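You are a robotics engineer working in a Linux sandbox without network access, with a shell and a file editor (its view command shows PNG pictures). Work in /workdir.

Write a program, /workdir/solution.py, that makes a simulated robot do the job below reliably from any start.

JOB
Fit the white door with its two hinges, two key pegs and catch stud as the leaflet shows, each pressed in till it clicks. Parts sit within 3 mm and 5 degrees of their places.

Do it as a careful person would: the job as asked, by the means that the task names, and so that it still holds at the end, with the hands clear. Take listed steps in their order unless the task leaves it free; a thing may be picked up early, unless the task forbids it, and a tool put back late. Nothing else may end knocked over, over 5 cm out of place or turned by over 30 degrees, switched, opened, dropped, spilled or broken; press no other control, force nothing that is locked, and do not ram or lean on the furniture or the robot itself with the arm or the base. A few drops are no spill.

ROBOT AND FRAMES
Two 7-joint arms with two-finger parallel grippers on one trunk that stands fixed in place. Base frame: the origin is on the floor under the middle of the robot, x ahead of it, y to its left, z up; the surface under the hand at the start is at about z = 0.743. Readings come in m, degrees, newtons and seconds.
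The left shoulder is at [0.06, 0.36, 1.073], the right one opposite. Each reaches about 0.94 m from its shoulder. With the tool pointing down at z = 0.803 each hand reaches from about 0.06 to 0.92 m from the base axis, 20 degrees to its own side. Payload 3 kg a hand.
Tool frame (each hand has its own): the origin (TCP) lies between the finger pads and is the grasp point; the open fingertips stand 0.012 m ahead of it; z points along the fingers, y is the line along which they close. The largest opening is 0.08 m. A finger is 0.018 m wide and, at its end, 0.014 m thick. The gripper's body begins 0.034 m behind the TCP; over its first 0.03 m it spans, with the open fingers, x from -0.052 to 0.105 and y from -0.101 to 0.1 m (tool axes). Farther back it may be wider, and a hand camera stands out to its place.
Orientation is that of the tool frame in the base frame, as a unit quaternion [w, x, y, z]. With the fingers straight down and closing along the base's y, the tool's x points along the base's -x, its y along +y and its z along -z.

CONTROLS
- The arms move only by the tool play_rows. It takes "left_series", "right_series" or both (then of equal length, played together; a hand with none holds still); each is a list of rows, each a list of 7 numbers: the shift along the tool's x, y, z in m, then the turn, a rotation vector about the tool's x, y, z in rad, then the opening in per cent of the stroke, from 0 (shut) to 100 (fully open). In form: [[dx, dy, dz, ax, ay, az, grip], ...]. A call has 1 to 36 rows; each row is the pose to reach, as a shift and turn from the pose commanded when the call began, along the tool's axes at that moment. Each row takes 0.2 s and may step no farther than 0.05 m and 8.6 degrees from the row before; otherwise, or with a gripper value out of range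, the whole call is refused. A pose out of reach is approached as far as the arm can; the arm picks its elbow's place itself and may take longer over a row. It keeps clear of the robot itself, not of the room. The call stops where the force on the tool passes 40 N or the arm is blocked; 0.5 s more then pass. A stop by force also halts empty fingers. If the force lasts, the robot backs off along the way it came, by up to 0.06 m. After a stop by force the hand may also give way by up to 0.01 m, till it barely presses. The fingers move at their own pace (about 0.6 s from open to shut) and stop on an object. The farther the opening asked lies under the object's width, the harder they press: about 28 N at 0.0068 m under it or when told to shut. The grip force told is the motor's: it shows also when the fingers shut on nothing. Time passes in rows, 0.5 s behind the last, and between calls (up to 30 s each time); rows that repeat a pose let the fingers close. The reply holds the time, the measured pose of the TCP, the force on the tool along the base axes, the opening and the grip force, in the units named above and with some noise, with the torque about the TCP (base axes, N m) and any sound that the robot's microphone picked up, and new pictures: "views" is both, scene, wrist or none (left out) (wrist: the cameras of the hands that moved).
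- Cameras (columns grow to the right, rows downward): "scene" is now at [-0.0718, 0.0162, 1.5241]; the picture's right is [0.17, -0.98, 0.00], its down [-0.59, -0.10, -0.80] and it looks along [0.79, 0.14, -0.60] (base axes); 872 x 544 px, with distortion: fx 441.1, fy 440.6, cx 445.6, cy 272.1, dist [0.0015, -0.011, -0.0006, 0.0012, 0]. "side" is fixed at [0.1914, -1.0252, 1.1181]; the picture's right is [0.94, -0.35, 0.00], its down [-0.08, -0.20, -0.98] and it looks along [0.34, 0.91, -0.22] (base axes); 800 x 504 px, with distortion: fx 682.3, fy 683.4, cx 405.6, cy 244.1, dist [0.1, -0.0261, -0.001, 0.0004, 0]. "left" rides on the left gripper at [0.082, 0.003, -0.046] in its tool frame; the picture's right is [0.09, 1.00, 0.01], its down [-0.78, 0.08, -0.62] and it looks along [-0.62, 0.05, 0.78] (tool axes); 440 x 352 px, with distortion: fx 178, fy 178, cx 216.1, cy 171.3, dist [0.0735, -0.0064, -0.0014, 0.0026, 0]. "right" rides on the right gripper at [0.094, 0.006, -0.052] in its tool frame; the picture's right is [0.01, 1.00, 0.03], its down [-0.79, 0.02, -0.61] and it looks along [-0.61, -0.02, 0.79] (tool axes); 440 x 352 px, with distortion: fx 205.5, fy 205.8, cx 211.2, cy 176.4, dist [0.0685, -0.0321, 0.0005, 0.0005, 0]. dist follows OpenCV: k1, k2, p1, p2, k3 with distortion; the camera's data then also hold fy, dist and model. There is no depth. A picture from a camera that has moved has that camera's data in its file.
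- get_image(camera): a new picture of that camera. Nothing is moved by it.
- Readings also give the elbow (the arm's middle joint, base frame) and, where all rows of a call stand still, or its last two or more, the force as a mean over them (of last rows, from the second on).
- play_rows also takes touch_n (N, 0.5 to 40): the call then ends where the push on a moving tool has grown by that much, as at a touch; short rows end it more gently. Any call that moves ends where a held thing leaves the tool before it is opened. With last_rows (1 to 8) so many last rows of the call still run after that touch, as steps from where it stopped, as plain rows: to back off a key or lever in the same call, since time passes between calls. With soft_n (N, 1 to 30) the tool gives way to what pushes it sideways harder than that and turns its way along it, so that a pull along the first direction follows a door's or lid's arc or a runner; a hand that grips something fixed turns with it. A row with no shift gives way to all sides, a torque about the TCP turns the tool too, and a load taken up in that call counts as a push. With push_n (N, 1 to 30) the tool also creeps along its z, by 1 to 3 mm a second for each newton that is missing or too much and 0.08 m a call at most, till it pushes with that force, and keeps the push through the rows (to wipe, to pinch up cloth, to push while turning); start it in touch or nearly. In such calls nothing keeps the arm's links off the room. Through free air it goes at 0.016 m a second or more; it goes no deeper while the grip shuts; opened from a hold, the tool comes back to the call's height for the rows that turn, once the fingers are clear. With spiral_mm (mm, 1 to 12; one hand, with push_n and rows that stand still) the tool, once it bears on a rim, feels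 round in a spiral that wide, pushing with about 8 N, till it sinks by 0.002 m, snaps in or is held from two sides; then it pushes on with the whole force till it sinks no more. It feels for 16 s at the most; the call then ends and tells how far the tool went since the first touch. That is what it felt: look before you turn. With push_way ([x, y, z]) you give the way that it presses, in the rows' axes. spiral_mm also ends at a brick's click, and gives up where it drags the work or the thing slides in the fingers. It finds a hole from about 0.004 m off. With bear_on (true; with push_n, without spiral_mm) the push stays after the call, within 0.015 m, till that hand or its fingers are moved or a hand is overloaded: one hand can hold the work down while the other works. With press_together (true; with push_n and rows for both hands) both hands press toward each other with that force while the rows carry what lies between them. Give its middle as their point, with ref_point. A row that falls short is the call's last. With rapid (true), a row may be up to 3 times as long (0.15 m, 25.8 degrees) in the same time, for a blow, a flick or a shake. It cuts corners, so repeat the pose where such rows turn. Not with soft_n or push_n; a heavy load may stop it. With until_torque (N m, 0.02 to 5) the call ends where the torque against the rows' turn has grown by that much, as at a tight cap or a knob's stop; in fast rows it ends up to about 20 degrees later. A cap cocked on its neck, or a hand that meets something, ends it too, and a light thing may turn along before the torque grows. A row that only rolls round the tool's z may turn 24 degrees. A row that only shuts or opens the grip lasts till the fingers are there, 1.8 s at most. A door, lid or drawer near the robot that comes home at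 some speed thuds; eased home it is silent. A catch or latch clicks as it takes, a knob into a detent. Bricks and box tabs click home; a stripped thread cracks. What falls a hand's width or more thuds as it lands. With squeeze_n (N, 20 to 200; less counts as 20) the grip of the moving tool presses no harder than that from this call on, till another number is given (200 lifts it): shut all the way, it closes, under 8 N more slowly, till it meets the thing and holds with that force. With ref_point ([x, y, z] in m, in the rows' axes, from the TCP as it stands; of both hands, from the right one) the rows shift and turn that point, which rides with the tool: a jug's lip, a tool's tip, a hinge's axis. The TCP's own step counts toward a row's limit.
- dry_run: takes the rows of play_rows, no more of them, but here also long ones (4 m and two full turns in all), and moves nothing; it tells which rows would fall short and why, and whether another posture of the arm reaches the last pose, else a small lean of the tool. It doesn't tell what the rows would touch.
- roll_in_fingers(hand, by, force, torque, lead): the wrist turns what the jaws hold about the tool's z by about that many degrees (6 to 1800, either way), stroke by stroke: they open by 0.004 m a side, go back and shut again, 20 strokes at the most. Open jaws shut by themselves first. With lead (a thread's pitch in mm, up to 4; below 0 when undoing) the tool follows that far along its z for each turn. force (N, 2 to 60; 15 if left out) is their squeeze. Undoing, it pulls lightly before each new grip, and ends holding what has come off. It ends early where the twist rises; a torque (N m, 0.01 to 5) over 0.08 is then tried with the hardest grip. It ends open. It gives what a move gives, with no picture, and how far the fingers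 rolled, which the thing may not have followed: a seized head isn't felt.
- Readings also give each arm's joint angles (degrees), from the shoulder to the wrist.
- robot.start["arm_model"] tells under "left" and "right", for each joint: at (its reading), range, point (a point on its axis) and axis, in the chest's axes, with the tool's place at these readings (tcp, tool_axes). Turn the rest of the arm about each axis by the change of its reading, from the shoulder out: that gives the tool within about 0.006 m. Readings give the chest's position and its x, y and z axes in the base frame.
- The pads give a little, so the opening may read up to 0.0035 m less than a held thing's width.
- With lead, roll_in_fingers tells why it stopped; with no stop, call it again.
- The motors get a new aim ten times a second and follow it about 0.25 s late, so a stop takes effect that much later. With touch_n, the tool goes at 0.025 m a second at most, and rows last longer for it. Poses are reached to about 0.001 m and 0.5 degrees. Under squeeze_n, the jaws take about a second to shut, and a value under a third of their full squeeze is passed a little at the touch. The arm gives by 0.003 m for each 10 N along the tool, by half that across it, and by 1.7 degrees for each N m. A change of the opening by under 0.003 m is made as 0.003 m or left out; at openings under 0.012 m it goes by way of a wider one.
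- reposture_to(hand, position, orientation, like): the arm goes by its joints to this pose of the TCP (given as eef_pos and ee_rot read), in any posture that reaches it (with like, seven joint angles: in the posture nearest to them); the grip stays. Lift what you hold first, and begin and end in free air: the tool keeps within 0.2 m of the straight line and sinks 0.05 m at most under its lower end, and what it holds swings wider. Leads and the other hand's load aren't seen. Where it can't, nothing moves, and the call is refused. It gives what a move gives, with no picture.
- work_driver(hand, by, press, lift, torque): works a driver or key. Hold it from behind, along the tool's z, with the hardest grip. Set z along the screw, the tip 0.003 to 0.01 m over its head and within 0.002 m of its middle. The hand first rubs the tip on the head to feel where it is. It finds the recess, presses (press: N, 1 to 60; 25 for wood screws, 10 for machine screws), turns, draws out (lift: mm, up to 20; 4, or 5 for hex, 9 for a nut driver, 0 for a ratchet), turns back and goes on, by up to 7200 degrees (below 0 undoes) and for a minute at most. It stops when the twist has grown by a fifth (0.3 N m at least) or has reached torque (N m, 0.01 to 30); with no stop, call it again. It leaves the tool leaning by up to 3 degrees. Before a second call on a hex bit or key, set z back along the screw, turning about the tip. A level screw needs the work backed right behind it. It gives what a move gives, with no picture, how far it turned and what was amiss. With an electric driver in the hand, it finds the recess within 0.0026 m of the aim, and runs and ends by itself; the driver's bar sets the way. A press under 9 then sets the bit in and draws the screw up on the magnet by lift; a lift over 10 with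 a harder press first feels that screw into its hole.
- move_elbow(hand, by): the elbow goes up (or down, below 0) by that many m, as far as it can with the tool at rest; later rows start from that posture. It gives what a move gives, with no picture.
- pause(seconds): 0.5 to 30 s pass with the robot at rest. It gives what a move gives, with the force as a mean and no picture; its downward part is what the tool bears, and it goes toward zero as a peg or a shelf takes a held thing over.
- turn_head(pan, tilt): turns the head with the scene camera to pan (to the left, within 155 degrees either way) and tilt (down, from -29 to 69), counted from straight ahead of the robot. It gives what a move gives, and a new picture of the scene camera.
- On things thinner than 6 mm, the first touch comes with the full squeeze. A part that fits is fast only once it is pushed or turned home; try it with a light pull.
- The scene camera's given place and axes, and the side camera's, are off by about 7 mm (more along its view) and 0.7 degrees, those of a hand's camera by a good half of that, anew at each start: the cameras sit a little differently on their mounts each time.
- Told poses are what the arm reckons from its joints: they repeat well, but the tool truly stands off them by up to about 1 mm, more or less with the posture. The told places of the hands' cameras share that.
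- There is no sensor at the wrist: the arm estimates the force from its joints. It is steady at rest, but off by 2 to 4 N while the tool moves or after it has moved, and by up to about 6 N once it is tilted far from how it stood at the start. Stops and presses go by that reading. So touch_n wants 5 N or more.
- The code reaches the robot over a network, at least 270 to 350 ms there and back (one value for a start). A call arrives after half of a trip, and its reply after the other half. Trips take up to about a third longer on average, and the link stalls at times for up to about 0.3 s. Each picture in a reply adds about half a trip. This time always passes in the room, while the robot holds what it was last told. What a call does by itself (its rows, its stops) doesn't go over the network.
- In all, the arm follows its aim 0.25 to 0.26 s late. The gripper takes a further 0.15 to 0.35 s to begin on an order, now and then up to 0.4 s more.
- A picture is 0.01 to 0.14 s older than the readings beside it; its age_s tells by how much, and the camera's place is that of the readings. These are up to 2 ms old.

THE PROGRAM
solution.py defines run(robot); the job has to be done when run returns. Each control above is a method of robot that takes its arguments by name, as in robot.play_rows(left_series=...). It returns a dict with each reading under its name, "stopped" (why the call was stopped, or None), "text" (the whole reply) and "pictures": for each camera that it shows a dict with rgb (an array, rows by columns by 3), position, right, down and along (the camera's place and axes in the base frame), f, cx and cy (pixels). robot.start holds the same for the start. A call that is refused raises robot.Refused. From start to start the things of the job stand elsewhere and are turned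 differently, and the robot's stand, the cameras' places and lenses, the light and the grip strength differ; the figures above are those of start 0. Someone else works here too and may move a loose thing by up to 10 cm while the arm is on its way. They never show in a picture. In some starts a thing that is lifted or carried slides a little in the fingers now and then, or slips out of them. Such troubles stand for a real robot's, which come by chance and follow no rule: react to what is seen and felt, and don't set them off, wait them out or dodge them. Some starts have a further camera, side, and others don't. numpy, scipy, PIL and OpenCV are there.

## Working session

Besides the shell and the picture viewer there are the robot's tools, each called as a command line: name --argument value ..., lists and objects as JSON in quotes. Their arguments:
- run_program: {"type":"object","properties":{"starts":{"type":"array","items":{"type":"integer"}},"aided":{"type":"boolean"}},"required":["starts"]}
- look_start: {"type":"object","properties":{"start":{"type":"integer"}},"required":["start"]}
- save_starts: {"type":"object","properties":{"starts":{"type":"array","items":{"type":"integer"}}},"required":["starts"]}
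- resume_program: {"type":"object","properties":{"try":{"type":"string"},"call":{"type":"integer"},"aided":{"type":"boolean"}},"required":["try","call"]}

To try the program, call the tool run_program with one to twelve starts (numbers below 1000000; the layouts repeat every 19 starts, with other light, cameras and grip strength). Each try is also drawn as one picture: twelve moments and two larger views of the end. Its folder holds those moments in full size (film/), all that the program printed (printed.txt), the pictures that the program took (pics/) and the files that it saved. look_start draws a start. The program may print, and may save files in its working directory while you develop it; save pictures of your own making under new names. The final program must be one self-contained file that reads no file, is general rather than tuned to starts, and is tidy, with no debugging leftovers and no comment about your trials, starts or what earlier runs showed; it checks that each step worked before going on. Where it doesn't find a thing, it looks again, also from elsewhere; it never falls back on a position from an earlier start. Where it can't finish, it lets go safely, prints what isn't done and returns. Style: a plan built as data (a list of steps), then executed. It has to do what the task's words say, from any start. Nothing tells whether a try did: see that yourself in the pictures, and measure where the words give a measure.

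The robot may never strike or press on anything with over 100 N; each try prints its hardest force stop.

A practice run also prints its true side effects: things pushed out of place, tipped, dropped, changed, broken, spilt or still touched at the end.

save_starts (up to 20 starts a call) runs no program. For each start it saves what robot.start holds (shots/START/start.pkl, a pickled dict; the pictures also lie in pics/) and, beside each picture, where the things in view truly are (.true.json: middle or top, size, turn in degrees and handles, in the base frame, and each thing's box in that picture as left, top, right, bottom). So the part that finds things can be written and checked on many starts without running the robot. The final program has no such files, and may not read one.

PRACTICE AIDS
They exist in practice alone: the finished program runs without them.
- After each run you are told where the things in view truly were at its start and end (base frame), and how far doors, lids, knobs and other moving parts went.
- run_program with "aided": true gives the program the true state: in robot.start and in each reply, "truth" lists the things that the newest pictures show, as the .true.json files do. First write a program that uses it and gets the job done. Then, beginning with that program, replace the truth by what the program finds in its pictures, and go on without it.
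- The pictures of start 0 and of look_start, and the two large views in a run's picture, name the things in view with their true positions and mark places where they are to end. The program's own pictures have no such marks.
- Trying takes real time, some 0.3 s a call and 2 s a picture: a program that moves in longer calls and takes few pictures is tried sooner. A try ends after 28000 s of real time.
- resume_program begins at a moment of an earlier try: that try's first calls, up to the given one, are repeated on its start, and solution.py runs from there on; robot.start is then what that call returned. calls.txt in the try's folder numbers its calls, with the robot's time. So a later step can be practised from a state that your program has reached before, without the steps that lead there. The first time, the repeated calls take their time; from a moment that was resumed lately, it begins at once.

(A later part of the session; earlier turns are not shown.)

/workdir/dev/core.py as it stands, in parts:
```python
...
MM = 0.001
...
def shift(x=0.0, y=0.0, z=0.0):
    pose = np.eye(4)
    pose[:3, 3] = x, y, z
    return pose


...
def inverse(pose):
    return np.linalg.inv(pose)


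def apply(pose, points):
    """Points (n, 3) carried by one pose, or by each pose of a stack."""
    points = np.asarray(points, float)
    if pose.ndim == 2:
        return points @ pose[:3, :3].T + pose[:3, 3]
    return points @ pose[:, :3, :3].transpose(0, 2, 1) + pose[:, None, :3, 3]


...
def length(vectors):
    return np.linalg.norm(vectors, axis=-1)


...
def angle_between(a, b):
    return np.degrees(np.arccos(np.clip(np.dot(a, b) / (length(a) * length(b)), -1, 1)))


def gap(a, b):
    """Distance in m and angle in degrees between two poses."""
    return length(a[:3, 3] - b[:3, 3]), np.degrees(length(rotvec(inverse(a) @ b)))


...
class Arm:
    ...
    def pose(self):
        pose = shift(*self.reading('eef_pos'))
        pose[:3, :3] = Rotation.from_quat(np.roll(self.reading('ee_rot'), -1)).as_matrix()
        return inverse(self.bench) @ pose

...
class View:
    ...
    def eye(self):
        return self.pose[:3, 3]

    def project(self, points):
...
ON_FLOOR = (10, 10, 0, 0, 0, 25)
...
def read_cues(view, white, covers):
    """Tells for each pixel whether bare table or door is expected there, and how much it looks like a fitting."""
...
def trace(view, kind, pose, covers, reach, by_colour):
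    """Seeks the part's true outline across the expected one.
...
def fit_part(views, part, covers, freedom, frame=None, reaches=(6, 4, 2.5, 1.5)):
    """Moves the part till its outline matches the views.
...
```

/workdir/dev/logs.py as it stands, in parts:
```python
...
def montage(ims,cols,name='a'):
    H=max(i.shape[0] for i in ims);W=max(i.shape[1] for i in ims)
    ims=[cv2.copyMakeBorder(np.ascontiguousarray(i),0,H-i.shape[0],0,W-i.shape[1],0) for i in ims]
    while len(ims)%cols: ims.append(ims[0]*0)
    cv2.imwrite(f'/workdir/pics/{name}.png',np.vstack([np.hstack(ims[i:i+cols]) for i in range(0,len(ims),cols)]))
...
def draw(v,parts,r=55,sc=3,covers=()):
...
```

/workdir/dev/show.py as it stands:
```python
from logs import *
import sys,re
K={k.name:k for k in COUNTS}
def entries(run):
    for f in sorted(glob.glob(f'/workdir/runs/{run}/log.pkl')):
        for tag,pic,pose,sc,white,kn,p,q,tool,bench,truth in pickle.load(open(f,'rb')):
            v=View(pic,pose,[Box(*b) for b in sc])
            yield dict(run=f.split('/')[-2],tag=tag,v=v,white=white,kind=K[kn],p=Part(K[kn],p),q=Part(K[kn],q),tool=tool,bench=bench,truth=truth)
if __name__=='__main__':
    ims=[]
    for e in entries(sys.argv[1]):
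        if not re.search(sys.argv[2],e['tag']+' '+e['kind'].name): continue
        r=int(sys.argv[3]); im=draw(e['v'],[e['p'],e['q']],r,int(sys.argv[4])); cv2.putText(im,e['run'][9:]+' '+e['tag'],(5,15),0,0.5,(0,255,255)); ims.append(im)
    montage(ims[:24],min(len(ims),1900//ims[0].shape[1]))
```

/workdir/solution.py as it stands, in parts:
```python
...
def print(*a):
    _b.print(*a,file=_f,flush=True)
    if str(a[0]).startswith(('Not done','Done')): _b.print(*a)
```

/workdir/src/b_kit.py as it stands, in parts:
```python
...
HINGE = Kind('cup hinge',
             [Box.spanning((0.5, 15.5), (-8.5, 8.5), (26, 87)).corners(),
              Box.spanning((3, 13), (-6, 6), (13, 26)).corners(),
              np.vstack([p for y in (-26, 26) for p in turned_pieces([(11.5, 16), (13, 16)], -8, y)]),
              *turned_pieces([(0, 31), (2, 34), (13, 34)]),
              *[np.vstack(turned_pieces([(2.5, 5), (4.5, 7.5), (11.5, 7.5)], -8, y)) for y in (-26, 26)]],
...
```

```bash
cd /workdir/dev && cat > t10.py <<'EOF'
from show import *
for e in entries('01[2-5]*'):
    if not e['tag'].startswith('held'): continue
    p=e['p']; T=[(apply(inverse(e['bench']),t['centre']),t['tilt']) for t in e['truth'] if t['name']==p.kind.name]
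    if not T: print(e['run'],e['tag'],'no truth'); continue
    c,tilt=min(T,key=lambda t:length(t[0]-p.middle)); d=(c-p.middle)/MM; dt=tilt-angle_between(p.pose[:3,2],Z)
    if length(d)>2 or abs(dt)>3: print(e['run'],e['tag'],p.kind.name,'world',d.round(1),'tool',(e['tool'][:3,:3].T@d).round(1),'dtilt',round(dt),'tool z',e['tool'][:3,2].round(2))
EOF
python t10.py; grep -c held ../runs/01[2-5]*/notes.txt
```

```text
012_start0 held257 cup hinge world [ 0.5  1.5 -2.7] tool [2.1 0.5 2.2] dtilt -1 tool z [-0.   -0.26 -0.97]
012_start0 held276 cup hinge world [ 0.4  0.9 -1.8] tool [-2.   0.1 -0.4] dtilt 1 tool z [-0.48 -0.82 -0.31]
012_start0 held296 cup hinge world [-4.5  0.5  1.2] tool [-2.7 -0.5 -3.8] dtilt 11 tool z [ 0.64 -0.   -0.77]
012_start0 held303 cup hinge world [-5.  -2.5  3. ] tool [-2.3 -0.3 -5.9] dtilt 16 tool z [ 0.55  0.32 -0.77]
012_start0 held385 cup hinge world [-1.6  0.7  1.6] tool [-0.2 -0.7 -2.2] dtilt 4 tool z [ 0.64  0.   -0.76]
012_start0 held392 cup hinge world [-4.4 -2.5  3.5] tool [-1.6 -0.  -5.9] dtilt 11 tool z [ 0.56  0.32 -0.77]
012_start1 held129 key peg world [-1.8  1.6  0.5] tool [ 1.9  1.5 -0.1] dtilt 0 tool z [-0.04  0.18 -0.98]
012_start1 held131 key peg world [-1.6  1.6  0.3] tool [1.6 1.6 0. ] dtilt 0 tool z [-0.05  0.17 -0.98]
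012_start1 held205 cup hinge world [-0.1  1.2  2. ] tool [ 1.8 -0.8 -1.3] dtilt 1 tool z [ 0.27  0.43 -0.86]
012_start1 held208 cup hinge world [-0.7 -1.2  2.3] tool [ 2.2  0.7 -1.4] dtilt 1 tool z [-0.   -0.5  -0.87]
012_start1 held231 cup hinge world [-0.   2.5 -1.6] tool [ 3.  -0.   0.2] dtilt -2 tool z [-0.   -0.5  -0.87]
012_start2 held228 cup hinge world [-0.1  1.1 -2.2] tool [-2.2 -1.1  0.6] dtilt 1 tool z [ 0.95  0.   -0.31]
012_start2 held247 cup hinge world [-1.9  0.6  0.1] tool [ 1.6  0.6 -1. ] dtilt 0 tool z [ 0.47  0.   -0.88]
012_start2 held275 cup hinge world [-0.1  2.  -0.1] tool [ 2.  -0.1  0.1] dtilt 1 tool z [ 0.  0. -1.]
012_start2 held298 cup hinge world [ 0.5  1.1 -2.3] tool [-2.  -1.1  1.2] dtilt 1 tool z [ 0.95  0.   -0.31]
012_start2 held318 cup hinge world [20.7  0.5  2.3] tool [-20.6   0.6  -2.4] dtilt 39 tool z [-0. -0. -1.]
012_start3 held230 cup hinge world [ 3.5  2.8 20.7] tool [21.1 -0.7 -2.1] dtilt 14 tool z [ 0.82  0.48 -0.31]
012_start4 held165 key peg world [ 0.5 -1.7 -1. ] tool [-0.7  1.6  1.1] dtilt 1 tool z [ 0.48  0.01 -0.88]
012_start4 held205 cup hinge world [0.9 0.6 1.9] tool [ 2.1  0.  -0.6] dtilt 1 tool z [ 0.58  0.41 -0.7 ]
012_start4 held231 cup hinge world [1.5 0.5 1.9] tool [ 0.5 -0.5 -2.4] dtilt 0 tool z [-0.47  0.   -0.88]
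012_start4 held233 cup hinge world [-0.6 -0.2  2.5] tool [-0.6 -0.2 -2.5] dtilt 0 tool z [ 0.47 -0.   -0.88]
012_start4 held275 cup hinge world [ 0.4 -5.   1.1] tool [-4.8  0.7  1.5] dtilt 1 tool z [-0.03 -0.49 -0.87]
012_start4 held282 cup hinge world [ 0.6 -0.1 -5.5] tool [-5.1  0.1  2.3] dtilt 1 tool z [ 0.95  0.   -0.31]
012_start4 held300 cup hinge world [ 1.6 -0.5  2.6] tool [ 1.7  0.4 -2.6] dtilt 0 tool z [ 0.  0. -1.]
012_start4 held303 cup hinge world [16.6  0.3  4. ] tool [-16.6   0.3  -4. ] dtilt 31 tool z [ 0. -0. -1.]
012_start5 held189 cup hinge world [-0.7  1.8 -0.7] tool [ 1.9 -0.7  0.2] dtilt 1 tool z [-0.   -0.26 -0.97]
012_start5 held205 cup hinge world [ 0.2 -2.2 -0.1] tool [-1.9  0.3  1.2] dtilt 1 tool z [-0.02 -0.5  -0.87]
012_start5 held208 cup hinge world [-0.3  0.4 -4.3] tool [-4.1  0.5  1.1] dtilt 1 tool z [-0.48 -0.82 -0.31]
012_start5 held228 cup hinge world [-5.2  0.   2.2] tool [ 3.6  0.  -4.3] dtilt 9 tool z [ 0.47 -0.   -0.88]
012_start5 held235 cup hinge world [-8.8 -0.2  3.5] tool [ 6.2 -0.2 -7.2] dtilt 15 tool z [ 0.47  0.   -0.88]
012_start5 held318 cup hinge world [ 1.5 -0.9 -3.8] tool [-1.5 -0.2  3.9] dtilt 0 tool z [ 0.56 -0.44 -0.7 ]
012_start5 held323 cup hinge world [-0.7 -1.6 -2.5] tool [-0.7  0.7  2.9] dtilt 1 tool z [ 0.   -0.71 -0.71]
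012_start5 held338 cup hinge world [ 0.3 -2.6 -0.2] tool [ 2.4 -0.3 -1.1] dtilt 1 tool z [ 0.    0.5  -0.86]
012_start5 held341 cup hinge world [-0.3 -1.5  1.4] tool [ 0.9 -0.3 -1.8] dtilt 1 tool z [ 0.    0.95 -0.31]
015_start0 held103 catch stud world [-0.3  0.5 -4. ] tool [-3.3 -0.3  2.2] dtilt 0 tool z [ 0.72 -0.26 -0.64]
015_start0 held108 catch stud world [ 5.7 -0.1  0.1] tool [-4.4 -0.1  3.6] dtilt 1 tool z [ 0.64  0.   -0.77]
015_start0 held270 cup hinge world [ -4.6  55.8 -61.1] tool [-42.7 -56.   43.8] dtilt 90 tool z [ 0.64 -0.   -0.77]
015_start1 held241 cup hinge world [-1.3 -1.   2.4] tool [ 1.5  0.6 -2.4] dtilt 1 tool z [ 0.  0. -1.]
015_start1 held244 cup hinge world [0.  0.5 2.5] tool [ 0.5  0.  -2.5] dtilt 1 tool z [ 0.  0. -1.]
015_start1 held267 cup hinge world [-0.3  0.8 -1.8] tool [ 1.6 -0.3  1.2] dtilt 1 tool z [-0.   -0.5  -0.87]
015_start1 held295 cup hinge world [-2.2  0.6 -0.7] tool [-2.2 -0.6  0.7] dtilt 0 tool z [ 0.  0. -1.]
015_start10 held215 cup hinge world [-1.6 -1.2  2.2] tool [ 2.  -0.1 -2.2] dtilt 1 tool z [ 0. -0. -1.]
015_start10 held217 cup hinge world [-0.   1.3  1.7] tool [ 1.3 -0.  -1.7] dtilt 1 tool z [ 0.  0. -1.]
015_start10 held296 cup hinge world [-0.3 -2.  -1.3] tool [2.3 0.3 0.1] dtilt 1 tool z [-0.    0.5  -0.86]
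015_start10 held300 cup hinge world [-0.5 -1.1 -1.6] tool [1.7 0.4 0.9] dtilt 1 tool z [ 0.    0.5  -0.87]
015_start11 held135 catch stud world [ 0.6 -2.9 -0.7] tool [1.7 1.4 2.1] dtilt 1 tool z [ 0.4  -0.45 -0.8 ]
015_start11 held138 catch stud world [ 2.  -1.2  0.1] tool [1.6 1.2 1.1] dtilt 1 tool z [ 0.6  0.  -0.8]
015_start11 held159 catch stud world [ 1.  -0.8 -2.1] tool [-1.3  0.7  1.9] dtilt 0 tool z [ 0.87 -0.07 -0.5 ]
015_start11 held162 catch stud world [ 3.6  0.8 -0.7] tool [-2.8 -0.2  2.4] dtilt 1 tool z [ 0.48  0.13 -0.87]
015_start11 held292 key peg world [ 2.1 -0.4 -0.3] tool [1.7 0.4 1.3] dtilt 0 tool z [ 0.51  0.   -0.86]
015_start11 held295 key peg world [-3.4  0.2 -4.4] tool [0.7 0.2 5.5] dtilt 2 tool z [-0.51  0.   -0.86]
015_start11 held398 cup hinge world [-0.7 -0.2 -2.3] tool [-0.1  0.2  2.4] dtilt 0 tool z [-0.26 -0.   -0.97]
015_start11 held400 cup hinge world [ 0.9 -0.8 -3. ] tool [-0.1 -0.8  3.1] dtilt 0 tool z [ 0.26  0.   -0.97]
015_start11 held534 cup hinge world [-1.4 -0.4  8.5] tool [-1.1 -1.  -8.5] dtilt -13 tool z [ 0.23 -0.11 -0.97]
015_start11 held536 cup hinge world [-0.1  0.4  8. ] tool [-1.7  0.2 -7.8] dtilt -13 tool z [ 0.18 -0.18 -0.97]
015_start11 held556 cup hinge world [-0.2 -3.5 -4.8] tool [-4.6  0.2  3.8] dtilt 1 tool z [-0.   -1.   -0.05]
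015_start15 held245 cup hinge world [  2.9  10.  -43.9] tool [21.2  0.3 39.8] dtilt 1 tool z [-0.06 -0.25 -0.97]
015_start15 held289 cup hinge world [-0.5 -2.1  1.7] tool [1.8 0.5 2. ] dtilt 1 tool z [ 0.   -1.   -0.05]
015_start15 held336 cup hinge world [0.5 0.8 1.8] tool [ 1.8  0.2 -1.1] dtilt 1 tool z [ 0.16  0.47 -0.87]
015_start15 held417 cup hinge world [-0.4 -2.4 -4. ] tool [-3.   0.4  3.5] dtilt 0 tool z [-0.   -0.95 -0.31]
015_start2 held238 cup hinge world [-0.8  1.9 -0.4] tool [ 1.9 -0.8  0.4] dtilt 0 tool z [-0.  0. -1.]
015_start2 held292 cup hinge world [ 1.1  0.7 -1.9] tool [-0.1  0.7  2.2] dtilt 0 tool z [ 0.47 -0.   -0.88]
015_start2 held326 cup hinge world [-0.6  2.8 -0.8] tool [ 2.8 -0.6  0.8] dtilt 1 tool z [ 0.  0. -1.]
../runs/012_start0/notes.txt:26
../runs/012_start1/notes.txt:22
../runs/012_start2/notes.txt:25
../runs/012_start3/notes.txt:20
../runs/012_start4/notes.txt:24
../runs/012_start5/notes.txt:23
../runs/015_start0/notes.txt:25
../runs/015_start1/notes.txt:25
../runs/015_start10/notes.txt:16
../runs/015_start11/notes.txt:29
../runs/015_start15/notes.txt:27
../runs/015_start2/notes.txt:24
../runs/015_start3/notes.txt:22
../runs/015_start9/notes.txt:2
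```

```bash
cd /workdir/dev && cat > t10.py <<'EOF'
from show import *
ims=[]
for e in entries('01[2-5]*'):
    if not e['tag'].startswith('held') or e['kind'] is HINGE: continue
    p=e['p']; T=[(apply(inverse(e['bench']),t['centre']),t['tilt']) for t in e['truth'] if t['name']==p.kind.name]
    if p.pose[2,2]<0.9: continue
    c,tilt=min(T,key=lambda t:length(t[0]-p.middle)); v=e['v']; read_cues(v,e['white'],[])
    f=fit_part([v],p,[],(5,1,5,0,0,0),e['tool'],(4,2.5,1.5,1.5))
    d=lambda x:((apply(inverse(p.pose),x)-p.kind.middle)/MM).round(1)
    print(e['run'],e['tag'],p.kind.name,'true',d(c),'fit',d(f.middle),round(f.score,2))
    if e['run'][:3]=='015': ims.append(draw(v,[p,f],62,3))
montage(ims[:15],5)
EOF
python t10.py
```

```text
012_start0 held163 catch stud true [ 0.8  0.  -0.8] fit [ 0.1 -0.1 -0.2] 0.29
012_start0 held208 key peg true [-0.6  0.3  0.4] fit [-1.7 -0.3  0.3] 0.48
012_start0 held235 key peg true [-1.1 -0.1 -0.8] fit [0.2 0.  0. ] 0.3
012_start1 held104 catch stud true [-0.4 -0.6 -0.6] fit [0.1 0.3 0. ] 0.3
012_start1 held148 key peg true [-1.1  0.1 -0.6] fit [-2.1 -0.1  0.1] 0.4
012_start1 held185 key peg true [ 0.   0.2 -0.1] fit [-2.2 -0.1  0.1] 0.41
012_start2 held101 catch stud true [ 0.1 -0.4 -0.5] fit [ 0.1  0.  -0.4] 0.31
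012_start2 held145 key peg true [ 0.1 -0.6  0.3] fit [-0.8 -0.2  0.1] 0.4
012_start2 held186 key peg true [-1.1 -0.6 -0.1] fit [-2.4 -0.7  0.4] 0.37
012_start3 held101 catch stud true [-1.4  0.5 -0.5] fit [ 0.3 -0.1  0.4] 0.33
012_start3 held145 key peg true [-0.7  0.4 -0.3] fit [-1.1 -0.5  0.3] 0.46
012_start3 held183 key peg true [0.5 0.4 0.4] fit [-0.8 -0.2 -0.1] 0.38
012_start4 held98 catch stud true [-1.  -0.   0.1] fit [-3.6  0.1  1.1] 0.27
012_start4 held144 key peg true [-1.2 -0.6  1.1] fit [-2.1 -0.7  0.2] 0.41
012_start4 held185 key peg true [ 0.  -0.   0.4] fit [-0.4 -0.4  0.6] 0.37
012_start5 held85 catch stud true [-0.9  0.6 -0.2] fit [ 0.1 -0.3  0.5] 0.34
012_start5 held129 key peg true [-1.2  0.2 -0.5] fit [-2.1 -0.4  0.4] 0.43
012_start5 held168 key peg true [-0.3 -0.6  0.2] fit [-1.4 -0.4  0.3] 0.35
015_start0 held108 catch stud true [-5.7  0.1  0.1] fit [-5.6  0.2  0.8] 0.29
015_start0 held165 key peg true [-0.3  0.1  0.2] fit [-1.2  0.1 -0. ] 0.45
015_start0 held197 key peg true [-1.2  0.4 -0.9] fit [ 1.6  0.5 -0.3] 0.29
015_start1 held114 catch stud true [ 0.2 -0.   0.9] fit [-0.4  0.1  1.4] 0.32
015_start1 held167 key peg true [-0.9 -0.2  0.2] fit [-1.5  0.   0.2] 0.42
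015_start1 held217 key peg true [-0.9  0.3 -0. ] fit [-2.4  0.1  0.3] 0.41
015_start10 held94 catch stud true [0.4 0.5 0.2] fit [ 0.6  0.2 -2.2] 0.52
015_start10 held147 key peg true [-0.1 -0.4  0.4] fit [-2.4 -0.4 -0. ] 0.44
015_start10 held194 key peg true [-0.1 -0.4  0.5] fit [0.3 0.1 0.4] 0.37
015_start11 held162 catch stud true [-3.7  0.2 -0.7] fit [-3.9 -0.2 -0.5] 0.4
015_start11 held217 key peg true [-1.4 -0.5  1.1] fit [-2.3  0.1  0.5] 0.44
015_start11 held321 key peg true [-1.1 -0.1  1.1] fit [-2.2  0.1  0.7] 0.39
015_start15 held108 catch stud true [-0.2 -0.1  0.3] fit [-0.8 -0.3  0.3] 0.37
015_start15 held162 key peg true [-1.8 -0.1  0.4] fit [-2.7 -0.1  0.3] 0.47
015_start15 held224 key peg true [-0.9  0.7  1.5] fit [-2.3 -0.2  0.7] 0.33
015_start2 held110 catch stud true [-0.9 -0.3  0.2] fit [-1.5 -0.2 -0.1] 0.32
015_start2 held164 key peg true [-0.6 -0.2  0.4] fit [-0.8 -0.4  0.3] 0.4
015_start2 held215 key peg true [-0.  -1.1 -0.6] fit [-1.4 -0.7 -0.1] 0.41
015_start3 held108 catch stud true [-1.1 -0.2 -0.5] fit [ 0.4 -0.  -0.1] 0.33
015_start3 held161 key peg true [-0.5  0.1  0.6] fit [-0.7  0.  -0.1] 0.48
015_start3 held212 key peg true [ 0.9 -0.2  0. ] fit [-0.9  0.1 -0.1] 0.41
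```

View /workdir/pics/a.png

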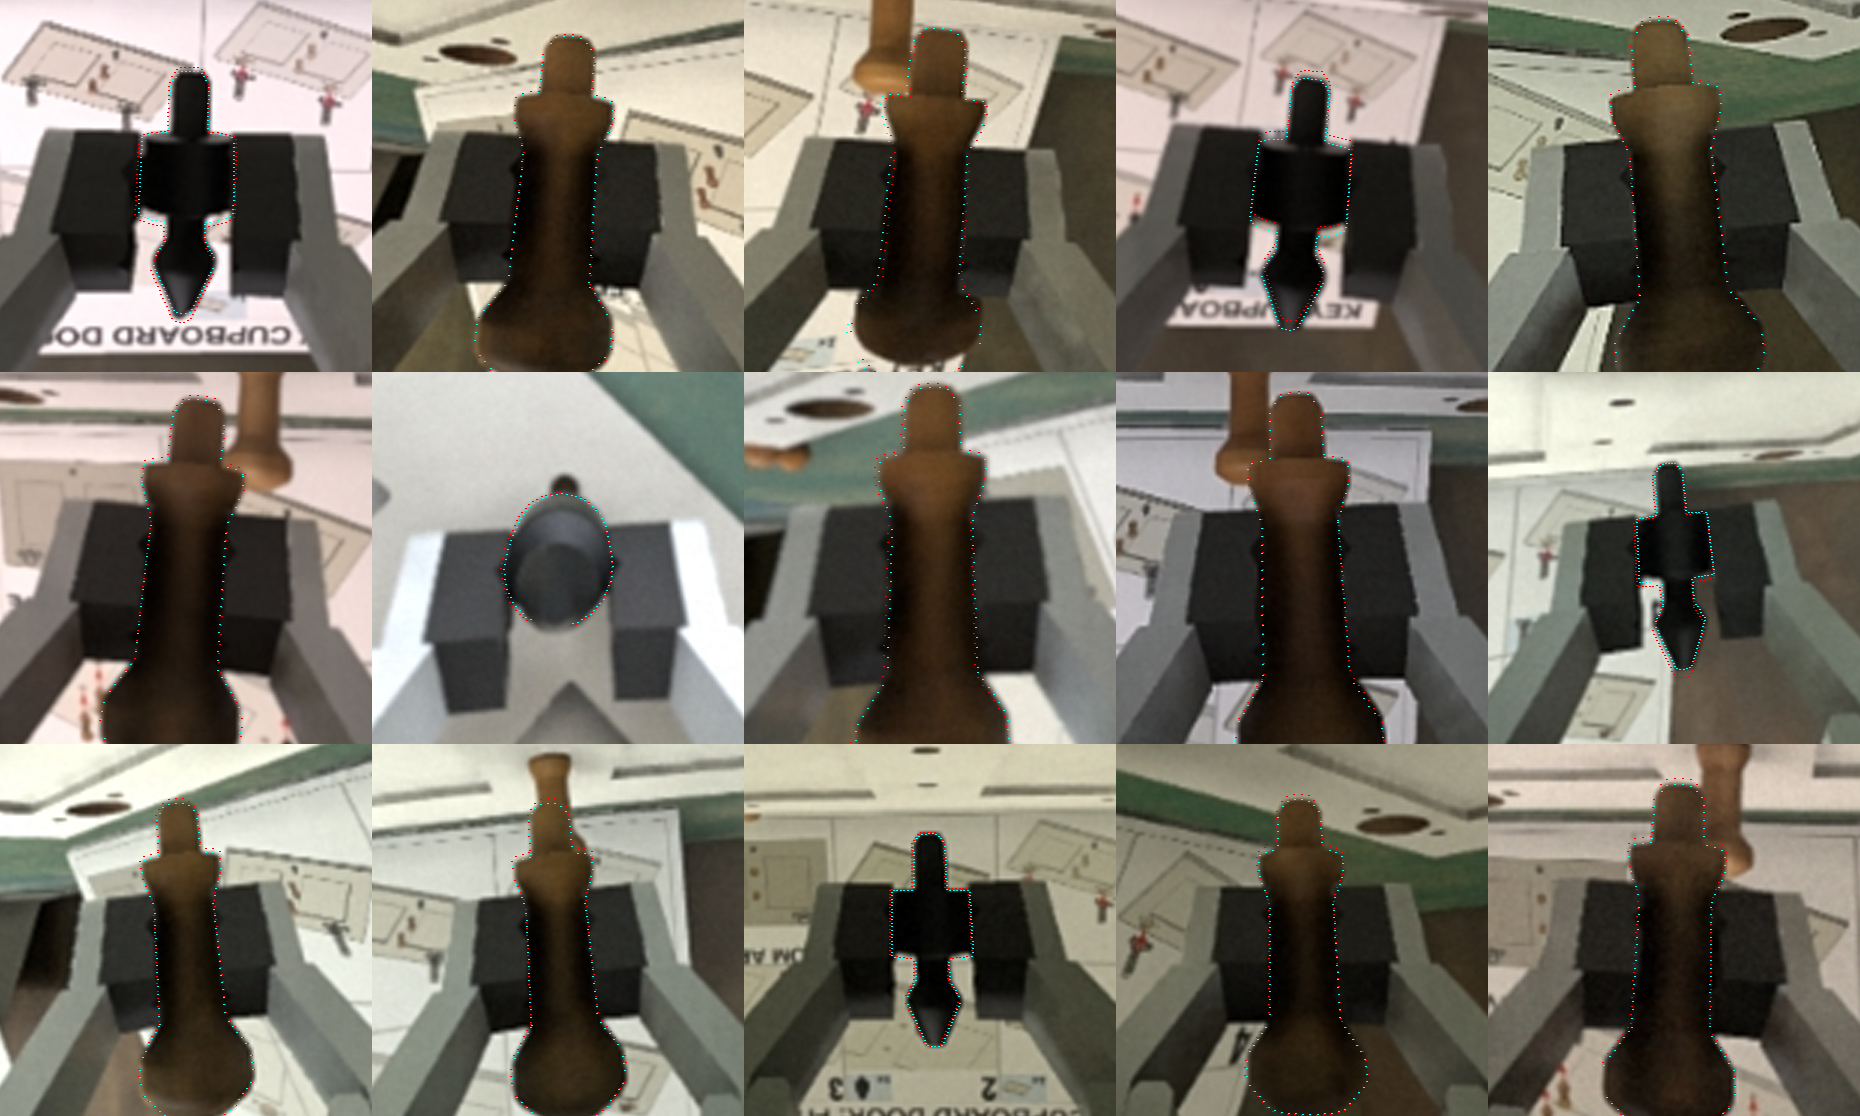

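```bash
cd /workdir/dev && cat > t10.py <<'EOF'
from show import *
ims=[];R=[]
for e in entries('01[2-5]*'):
    if not e['tag'].startswith('held') or e['kind'] is not HINGE: continue
    p=e['p']; T=[(apply(inverse(e['bench']),t['centre']),t['tilt']) for t in e['truth'] if t['name']==p.kind.name]
    c,tilt=min(T,key=lambda t:length(t[0]-p.middle)); v=e['v']; read_cues(v,e['white'],[])
    f=fit_part([v],p,[],(5,1,5,0,0,0),e['tool'],(4,2.5,1.5,1.5))
    g=fit_part([v],p,[],(5,1,5,0,5,0),e['tool'],(4,2.5,1.5,1.5))
    d=lambda x:((apply(inverse(p.pose),x)-p.kind.middle)/MM).round(1)
    R.append([length(d(c)),length(d(c)-d(f.middle)),length(d(c)-d(g.middle)),f.score])
    if max(R[-1][:2])>2.8 or f.score<0.2: print(e['run'],e['tag'],'true',d(c),round(tilt-angle_between(p.pose[:3,2],Z)),'fit',d(f.middle),round(f.score,2),d(g.middle),round(gap(g.pose,p.pose)[1]),round(g.score,2))
print(len(R),np.quantile(R,[.1,.5,.75,.9],axis=0))
EOF
python t10.py
```

```text
012_start0 held257 true [-2.3  0.5  2. ] -1 fit [-1.   0.2  1.5] 0.43 [-1.1  0.2  1.6] 0 0.42
012_start0 held276 true [ 1.   0.1 -1.8] 1 fit [ -2.6   0.1 -10. ] 0.4 [ -2.6   0.1 -11.1] 1 0.4
012_start0 held293 true [0.3 0.1 1.8] 0 fit [ 2.5 -0.3  5.1] 0.47 [ 2.5 -0.4  5.3] 0 0.48
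012_start0 held296 true [-4.5  0.5  1.2] 11 fit [ 2.7 -0.9 -1.8] 0.32 [ 1.8 -0.6 -6. ] 2 0.37
012_start0 held303 true [-5.5  0.3  3. ] 16 fit [-2.6  0.  -9.3] 0.14 [-1.9  0.9 -3.8] 3 0.14
012_start0 held362 true [-0.1  0.1 -0.8] 1 fit [1.5 0.5 3.3] 0.29 [1.1 0.7 1.5] 1 0.3
012_start0 held365 true [ 0.5  0.2 -0.9] 1 fit [-2.8  0.1 -9.6] 0.39 [-0.3  0.2 -9.5] 3 0.45
012_start0 held392 true [-5.   0.   3.5] 11 fit [ 0.4 -0.1 -4.4] 0.22 [-7.6  0.6 -6.6] 9 0.65
012_start1 held205 true [ 1.8  0.8 -1.3] 1 fit [ 3.7 -0.4 -3. ] 0.39 [ 5.2 -0.6 -2.8] 2 0.47
012_start1 held222 true [ 0.   0.  -0.5] 0 fit [-0.2  0.   4.3] 0.31 [0.2 0.1 4.9] 1 0.31
012_start1 held231 true [-1.1 -0.   2.8] -2 fit [-2.3 -0.4 -8.8] 0.28 [-1.2  0.3 -2.5] 1 0.38
012_start2 held221 true [-0.6 -0.1 -1.2] 1 fit [1.7 0.5 1.4] 0.35 [ 1.2  0.6 -0.7] 1 0.36
012_start2 held228 true [ 0.1 -1.1 -2.2] 1 fit [ -4.5   0.3 -13. ] 0.36 [ -4.4   0.2 -11.9] 0 0.34
012_start2 held268 true [-0.2  0.3  1.6] 1 fit [-1.9  0.3 -1.1] 0.41 [0.4 0.3 1.3] 2 0.43
012_start2 held291 true [-0.4  0.  -0.9] 1 fit [1.7 0.4 2.3] 0.32 [ 1.1  0.6 -0.6] 1 0.34
012_start2 held298 true [-0.5 -1.1 -2.3] 1 fit [-1.5  0.3 -5.7] 0.34 [-2.2  0.2 -3.7] 2 0.41
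012_start2 held318 true [20.6  0.6  2.4] 39 fit [ 7.9 -0.1 -5. ] 0.11 [ 6.2 -0.2 -4.1] 3 0.11
012_start3 held230 true [-4.5 -0.7 20.7] 14 fit [2.2 0.  7.9] 0.3 [ 0.8 -0.   8.1] 2 0.3
012_start3 held272 true [0.2 0.2 1.7] 1 fit [2.  0.6 5. ] 0.36 [-0.3 -0.   2.7] 2 0.36
012_start3 held277 true [ 1.7 -0.2  0.8] 1 fit [2.7 0.6 4.9] 0.45 [ 1.7  0.1 -0.1] 2 0.47
012_start4 held275 true [ 0.1  0.7 -5. ] 1 fit [ 1.9  0.7 11.3] 0.32 [ 1.   0.1 -1.7] 1 0.36
012_start4 held282 true [-0.6  0.1 -5.5] 1 fit [-1.   0.8 -7.7] 0.43 [ 0.5  0.9 -6.7] 2 0.5
012_start4 held300 true [-1.7  0.4  2.6] 0 fit [-1.6  0.1  2.8] 0.42 [-3.3  0.1  2.7] 4 0.42
012_start4 held303 true [16.6  0.3  4. ] 31 fit [ 0.2 -0.1  2.7] 0.14 [0.7 0.2 2.9] 4 0.15
012_start5 held187 true [ 0.  -0.5  1.5] 1 fit [ 3.2 -0.6  2.6] 0.44 [ 1.6 -0.6  2.9] 2 0.41
012_start5 held205 true [-0.5  0.3 -2.2] 1 fit [ 0.9 -0.4  1.6] 0.3 [-0.5 -0.2  1.7] 2 0.33
012_start5 held208 true [ 0.2  0.5 -4.3] 1 fit [-2.9  0.5 -8.3] 0.34 [ -1.8   1.  -11.9] 3 0.45
012_start5 held228 true [-5.2  0.   2.2] 9 fit [-3.5  0.2  0.5] 0.32 [-6.4  0.2  3. ] 9 0.39
012_start5 held235 true [-8.8 -0.2  3.5] 15 fit [-4.4  0.2  0.8] 0.24 [-8.2  0.1  3.9] 0 0.26
012_start5 held318 true [-3.3 -0.2  2.4] 0 fit [-1.8  0.1  1.9] 0.49 [-1.  -0.4  1.7] 2 0.53
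012_start5 held323 true [-2.2  0.7  2.1] 1 fit [-1.5  0.   0.7] 0.51 [-1.6  0.   0.8] 1 0.53
012_start5 held338 true [ 0.3 -0.3  2.6] 1 fit [ 2.3 -0.   6.8] 0.35 [ 2.3 -0.   5.7] 0 0.37
012_start5 held341 true [ 1.5 -0.3  1.4] 1 fit [-0.8  0.8 -2.2] 0.4 [-1.   0.9 -1.7] 0 0.44
015_start0 held240 true [-0.8  0.3 -0.4] 1 fit [1.  0.6 5.4] 0.27 [0.8 0.5 3.4] 1 0.34
015_start0 held243 true [-0.2 -0.1 -0.7] 1 fit [-3.8  0.7 -9.1] 0.4 [-1.2  0.8 -9.9] 4 0.45
015_start0 held267 true [-1.6  0.1 -0.4] 0 fit [ 0.5 -0.4  2.1] 0.48 [ 0.5 -0.5  2.9] 0 0.48
015_start0 held270 true [ -4.6  56.  -61. ] 90 fit [ 2.6 -0.7 -6.1] 0.19 [-0.4  0.  -5.5] 5 0.21
015_start0 held314 true [0.9 0.4 0.9] 1 fit [-1.4 -0.2 -1. ] 0.52 [-3.4 -0.1 -2.2] 3 0.56
015_start0 held362 true [ 0.3 -0.3  0.8] 1 fit [2.3 0.4 4.8] 0.37 [1.8 0.1 2.3] 1 0.41
015_start1 held241 true [2.7 0.6 1. ] 1 fit [ 0.2  0.8 -1.5] 0.38 [ 5.2  0.4 -0.1] 3 0.4
015_start1 held267 true [-1.6 -0.3  1.2] 1 fit [-0.2  0.4  7.9] 0.28 [0.6 0.4 7.7] 1 0.34
015_start1 held346 true [-1.5 -0.1  1. ] 1 fit [0.3 0.2 7.1] 0.31 [0.5 0.2 7.9] 1 0.37
015_start1 held353 true [-0.7 -0.6  1.1] 1 fit [-1.4  0.6 -4.8] 0.35 [-1.   0.1 -1. ] 1 0.44
015_start10 held215 true [ 2.6 -0.1  1.4] 1 fit [ 0.6 -0.6  0.8] 0.48 [3.3 0.2 3.8] 3 0.42
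015_start10 held296 true [-0.9  0.3  2.2] 1 fit [0.5 0.2 6. ] 0.35 [0.2 0.1 5. ] 1 0.41
015_start10 held300 true [-1.4  0.4  1.4] 1 fit [0.3 0.4 5.9] 0.35 [0.2 0.3 5. ] 1 0.41
015_start11 held370 true [-0.5  0.4  0.7] 1 fit [1.1 0.3 9.1] 0.3 [0.8 0.4 6.6] 1 0.34
015_start11 held377 true [-1.  -0.   1.6] 1 fit [-1.9  1.  -0.9] 0.35 [-0.5  0.9 -0.3] 2 0.37
015_start11 held400 true [ 0.9 -0.8 -3. ] 0 fit [ 1.1  0.2 -0.5] 0.48 [ 2.2  0.4 -0.9] 2 0.5
015_start11 held534 true [ 8.1 -1.1 -2.7] -13 fit [ 0.4  5.2 -0.4] 0.1 [ 1.   3.9 -0.5] 1 0.13
015_start11 held536 true [ 7.9 -0.4 -1.4] -13 fit [-2.7  4.4 -0.3] 0.14 [-1.3 -0.2 -0.5] 5 0.13
015_start11 held553 true [-0.2  0.7  0.8] 1 fit [1.1 0.3 3.6] 0.39 [1.3 0.3 2.4] 1 0.41
015_start11 held556 true [-3.5  0.2 -4.8] 1 fit [-3.   0.1 -6.8] 0.31 [-3.1  0.2 -9.2] 2 0.33
015_start15 held245 true [-40.9   0.3  19.1] 1 fit [ 1.8  0.1 -0.6] 0.1 [ 0.2 -0.  -4.9] 2 0.12
015_start15 held286 true [-0.6  0.4 -0.4] 1 fit [ 0.2 -0.1  2.3] 0.43 [ 0.3 -0.1  2.8] 0 0.43
015_start15 held289 true [-2.1  0.5  1.7] 1 fit [-1.  -0.6 -1.2] 0.34 [-3.1  0.4 -5. ] 2 0.33
015_start15 held340 true [ 1.4 -0.1  0.5] 1 fit [-1.7 -0.1 -1.1] 0.66 [-2.7 -0.2 -1.5] 3 0.65
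015_start15 held410 true [-0.3 -0.7 -0.3] 1 fit [ 0.6 -0.7  7.4] 0.31 [ 0.6 -0.7  7. ] 0 0.31
015_start15 held417 true [-2.4  0.4 -3.9] 0 fit [ -3.5   0.7 -10.9] 0.37 [-3.8  0.8 -9.8] 1 0.41
015_start2 held236 true [ 0.4 -0.3  1.8] 0 fit [3.3 0.1 2.7] 0.46 [2.9 0.1 3.2] 2 0.46
015_start2 held261 true [-1.4 -0.2  1.3] 1 fit [0.7 0.4 4.1] 0.33 [-0.3  0.2  0.1] 1 0.33
015_start2 held319 true [-0.3  0.7  1.4] 0 fit [-2.3  0.  -1.9] 0.43 [-0.   0.2  0.6] 3 0.46
015_start2 held326 true [-0.2 -0.6  2.9] 1 fit [-0.5 -0.1  1.1] 0.48 [-1.4  0.   0.5] 1 0.49
015_start2 held349 true [-1.5 -0.1  0.7] 1 fit [0.7 0.3 3.7] 0.32 [-0.3 -0.1 -0.6] 1 0.32
015_start2 held354 true [-0.6 -0.6 -0.4] 1 fit [1.2 0.2 4.4] 0.37 [ 0.1  0.4 -0.7] 2 0.39
015_start3 held260 true [0.3 0.1 0.5] 1 fit [ 0.8 -0.2  3.7] 0.21 [ 1.1 -0.2  2.8] 1 0.28
015_start3 held265 true [-0.1  0.7 -0.4] 1 fit [-2.5  1.  -5.2] 0.39 [ 0.4  0.6 -1.1] 2 0.4
015_start3 held317 true [0.3 0.2 1.6] 1 fit [1.5 0.3 4.7] 0.34 [1.3 0.1 3.4] 1 0.36
015_start3 held322 true [0.6 0.2 0. ] 1 fit [2.  0.4 4.4] 0.4 [ 1.1 -0.2 -0. ] 2 0.44
136 [[0.8093 0.8746 0.8746 0.2745]
 [1.6673 2.2371 2.07   0.3723]
 [2.4248 4.3243 3.759  0.4357]
 [4.8669 9.0647 7.7961 0.4778]]
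```

```bash
cd /workdir/dev && cat > t11.py <<'EOF'
from show import *
import core
ims=[]; D=[]
for e in entries('015*'):
    if e['kind'] is not HINGE or e['tag'][:4]=='done': continue
    p=e['p']; T=[(apply(inverse(e['bench']),t['centre']),t['tilt']) for t in e['truth'] if t['name']==p.kind.name]
    c,tilt=min(T,key=lambda t:length(t[0]-p.middle)); v=e['v']
    if length(c-p.middle)>0.002: continue
    read_cues(v,e['white'],[]); v.plain[:]=1
    p.pose=shift(*(c-p.middle))@p.pose
    if e['tag'][:4]!='held': p=fit_part([v],p,[],ON_FLOOR)
    t=trace(v,HINGE,p.pose,[],1.6*MM,0)
    if t is None: continue
    P,n,f,cl=t[:4]; q=v.project(apply(p.pose,P))
    J=np.stack([((v.project(apply(p.pose,P+MM*a))-q)*n).sum(1) for a in np.eye(3)],1)
    D.append(np.c_[P/MM,J,((f-q)*n).sum(1),cl])
D=np.vstack(D); print(len(D))
def solve(m,name):
    d=D[m]; x=np.zeros(3)
    for _ in range(10):
        w=d[:,7]/(1+((d[:,6]-d[:,3:6]@x)/0.8)**2)/ (d[:,3:6]**2).sum(1)**0.5; x=np.linalg.solve((d[:,3:6].T*w)@d[:,3:6]+np.eye(3),(d[:,3:6].T*w)@d[:,6])
    print(name,len(d),x.round(2),round(d[:,7].mean(),2))
for x in(0.8,15.2):
  for y in(-8.2,8.2):
    for z in((27,42),(42,57),(57,72),(72,86.5)): solve((abs(D[:,0]-x)<.01)&(abs(D[:,1]-y)<.01)&(D[:,2]>z[0])&(D[:,2]<z[1]),(x,y,z))
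for z in(26.5,86.7):
    for x in(0.8,15.2): solve((abs(D[:,0]-x)<.01)&(abs(D[:,2]-z)<.01),('end',x,z))
for z in(1,13):
    for s in(-1,1): solve((abs(D[:,2]-z)<.01)&(s*D[:,0]>10),('cup',z,'x',s)); solve((abs(D[:,2]-z)<.01)&(s*D[:,1]>10),('cup',z,'y',s))
for z in(44,70): solve((abs(D[:,0])<.01)&(abs(D[:,2]-z)<5),('screw',z))
for x in(3,13):
  for y in(-6,6): solve((abs(D[:,0]-x)<.01)&(abs(D[:,1]-y)<.01),('kn',x,y))
EOF
python t11.py
```

```text
18387
(0.8, -8.2, (27, 42)) 229 [ 0.29 -0.15  0.  ] 0.82
(0.8, -8.2, (42, 57)) 225 [ 0.11 -0.18  0.  ] 0.91
(0.8, -8.2, (57, 72)) 228 [ 0.04  0.01 -0.  ] 0.9
(0.8, -8.2, (72, 86.5)) 262 [ 0.35 -0.32 -0.  ] 0.83
(0.8, 8.2, (27, 42)) 199 [-0.38  0.21  0.  ] 0.79
(0.8, 8.2, (42, 57)) 199 [-0.37  0.22 -0.  ] 0.91
(0.8, 8.2, (57, 72)) 200 [0.33 0.06 0.  ] 0.92
(0.8, 8.2, (72, 86.5)) 229 [0.1  0.17 0.  ] 0.86
(15.2, -8.2, (27, 42)) 414 [ 0.06 -0.46  0.  ] 0.94
(15.2, -8.2, (42, 57)) 405 [-0.17 -0.28 -0.  ] 0.97
(15.2, -8.2, (57, 72)) 407 [-0.58 -0.16 -0.  ] 0.97
(15.2, -8.2, (72, 86.5)) 430 [-0.41 -0.19 -0.  ] 0.9
(15.2, 8.2, (27, 42)) 430 [ 0.12  0.5  -0.  ] 0.93
(15.2, 8.2, (42, 57)) 420 [0.01 0.28 0.  ] 0.94
(15.2, 8.2, (57, 72)) 422 [-0.28  0.27 -0.  ] 0.96
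(15.2, 8.2, (72, 86.5)) 438 [-0.26  0.18  0.  ] 0.93
('end', 0.8, 26.5) 143 [ 0.49 -0.    0.37] 0.71
('end', 15.2, 26.5) 535 [0.88 0.   0.41] 0.87
('end', 0.8, 86.7) 445 [ 0.22 -0.    0.15] 0.93
('end', 15.2, 86.7) 655 [-0.16 -0.    0.06] 0.92
('cup', 1, 'x', -1) 458 [ 1.31 -0.22 -0.46] 0.87
('cup', 1, 'y', -1) 699 [ 0.08  0.48 -0.05] 0.79
('cup', 1, 'x', 1) 1052 [-0.5  -0.05 -0.27] 0.87
('cup', 1, 'y', 1) 695 [ 0.35 -0.5   0.25] 0.8
('cup', 13, 'x', -1) 597 [-1.14  0.15 -1.  ] 0.73
('cup', 13, 'y', -1) 1069 [-0.04  1.71 -0.6 ] 0.83
('cup', 13, 'x', 1) 1187 [-1.   -0.38 -0.33] 0.9
('cup', 13, 'y', 1) 1053 [-0.28 -1.65 -0.76] 0.83
('screw', 44) 189 [-0.41 -0.05  1.29] 0.95
('screw', 70) 189 [-0.43 -0.11  1.24] 0.95
('kn', 3, -6) 158 [-1.44  0.21 -0.  ] 0.67
('kn', 3, 6) 145 [-0.63 -0.46 -0.  ] 0.7
('kn', 13, -6) 297 [-1.21  0.36 -0.  ] 0.56
('kn', 13, 6) 291 [-1.66 -0.54 -0.  ] 0.62
```

```bash
cd /workdir && sed -n '293,301p' runs/015_start10/calls.txt | cut -c1-400; sed -n '333,341p' runs/015_start15/calls.txt | cut -c1-400; grep -B3 -A3 refused runs/015_start1[05]/notes.txt | cut -c1-420; ls runs/015_start10
```

```text
293 671.0 s play_rows
294 674.0 s play_rows
295 676.0 s play_rows
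296 677.4 s play_rows
297 680.1 s play_rows
298 681.6 s reposture_to
299 682.9 s play_rows
300 686.1 s play_rows
301 689.0 s play_rows
333 768.3 s play_rows
334 771.9 s play_rows
335 773.9 s play_rows
336 775.1 s play_rows
337 777.8 s play_rows
338 780.2 s reposture_to
339 781.5 s play_rows
340 784.7 s play_rows
341 787.8 s play_rows
runs/015_start10/notes.txt- 290 hover r inge0(1,-91,90)0.19 d[0.7 0.2 3.3] r[-0.4  0.   0.1] true[-0.4  0.2  1.5] dtilt 1 w 0.0446
runs/015_start10/notes.txt- 294 shut r 0.017 F [ 0. -1. -3.] w 0.0177 
runs/015_start10/notes.txt- 296 held r inge0(2,-88,89)0.39 d[-1.3 -1.1  0.1] r[-1.3 -0.4 -0.2] true[-0.9  0.3  2.2] dtilt 1 w 0.0177
runs/015_start10/notes.txt:fit the right hinge: reposture_to was refused: it found no way there; nothing moved
runs/015_start10/notes.txt- 300 held r inge0(1,-89,88)0.41 d[-1.4 -0.9  0.1] r[-1.4 -0.4 -0.3] true[-1.4  0.4  1.4] dtilt 1 w 0.0177
runs/015_start10/notes.txt- 302 down r [ 0.9 -0.2  0.5] F [ 1. -0. -1.] w 0.0177 stopped in row 11 (right hand): touch
runs/015_start10/notes.txt- 333 survey stud0(5,128,117)0.30 stud0(259,176,-165)0.29 stud0(11,84,83)0.25 inge2(4,-78,87)0.25
--
runs/015_start15/notes.txt- 330 hover l inge0(77,364,-97)0.52 d[-0.3  0.4 -1.2] r[-1.1 -0.   0.2] true[ 0.9  0.4 -0.7] dtilt 1 w 0.0516
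runs/015_start15/notes.txt- 334 shut l 0.017 F [-1. -2.  4.] w 0.018 
runs/015_start15/notes.txt- 336 held l inge0(78,364,-110)0.54 d[-0.9  0.6 -0.2] r[-0.6 -4.2 -0. ] true[2.  0.2 0.6] dtilt 1 w 0.018
runs/015_start15/notes.txt:fit the left hinge: reposture_to was refused: it found no way there; nothing moved
runs/015_start15/notes.txt- 340 held l inge0(-80,320,-90)0.57 d[ 0.7  0.2 -0.4] r[-0.3 -2.5 -0. ] true[ 1.4 -0.1  0.5] dtilt 1 w 0.018
runs/015_start15/notes.txt- 342 down l [-0.2 -0.1 -1.3] F [ 1. -0.  5.] w 0.018 
runs/015_start15/notes.txt- 372 survey inge0(-80,320,-90)0.51 stud0(275,210,13)0.31 stud0(-64,293,-8)0.29 stud0(-69,328,88)0.27 inge2(300,-460,5)0.24 inge0(263,215,-1)0.20
calls.txt
film
film.png
log.pkl
notes.txt
pics
printed.txt
solution.py
sv.pkl
```

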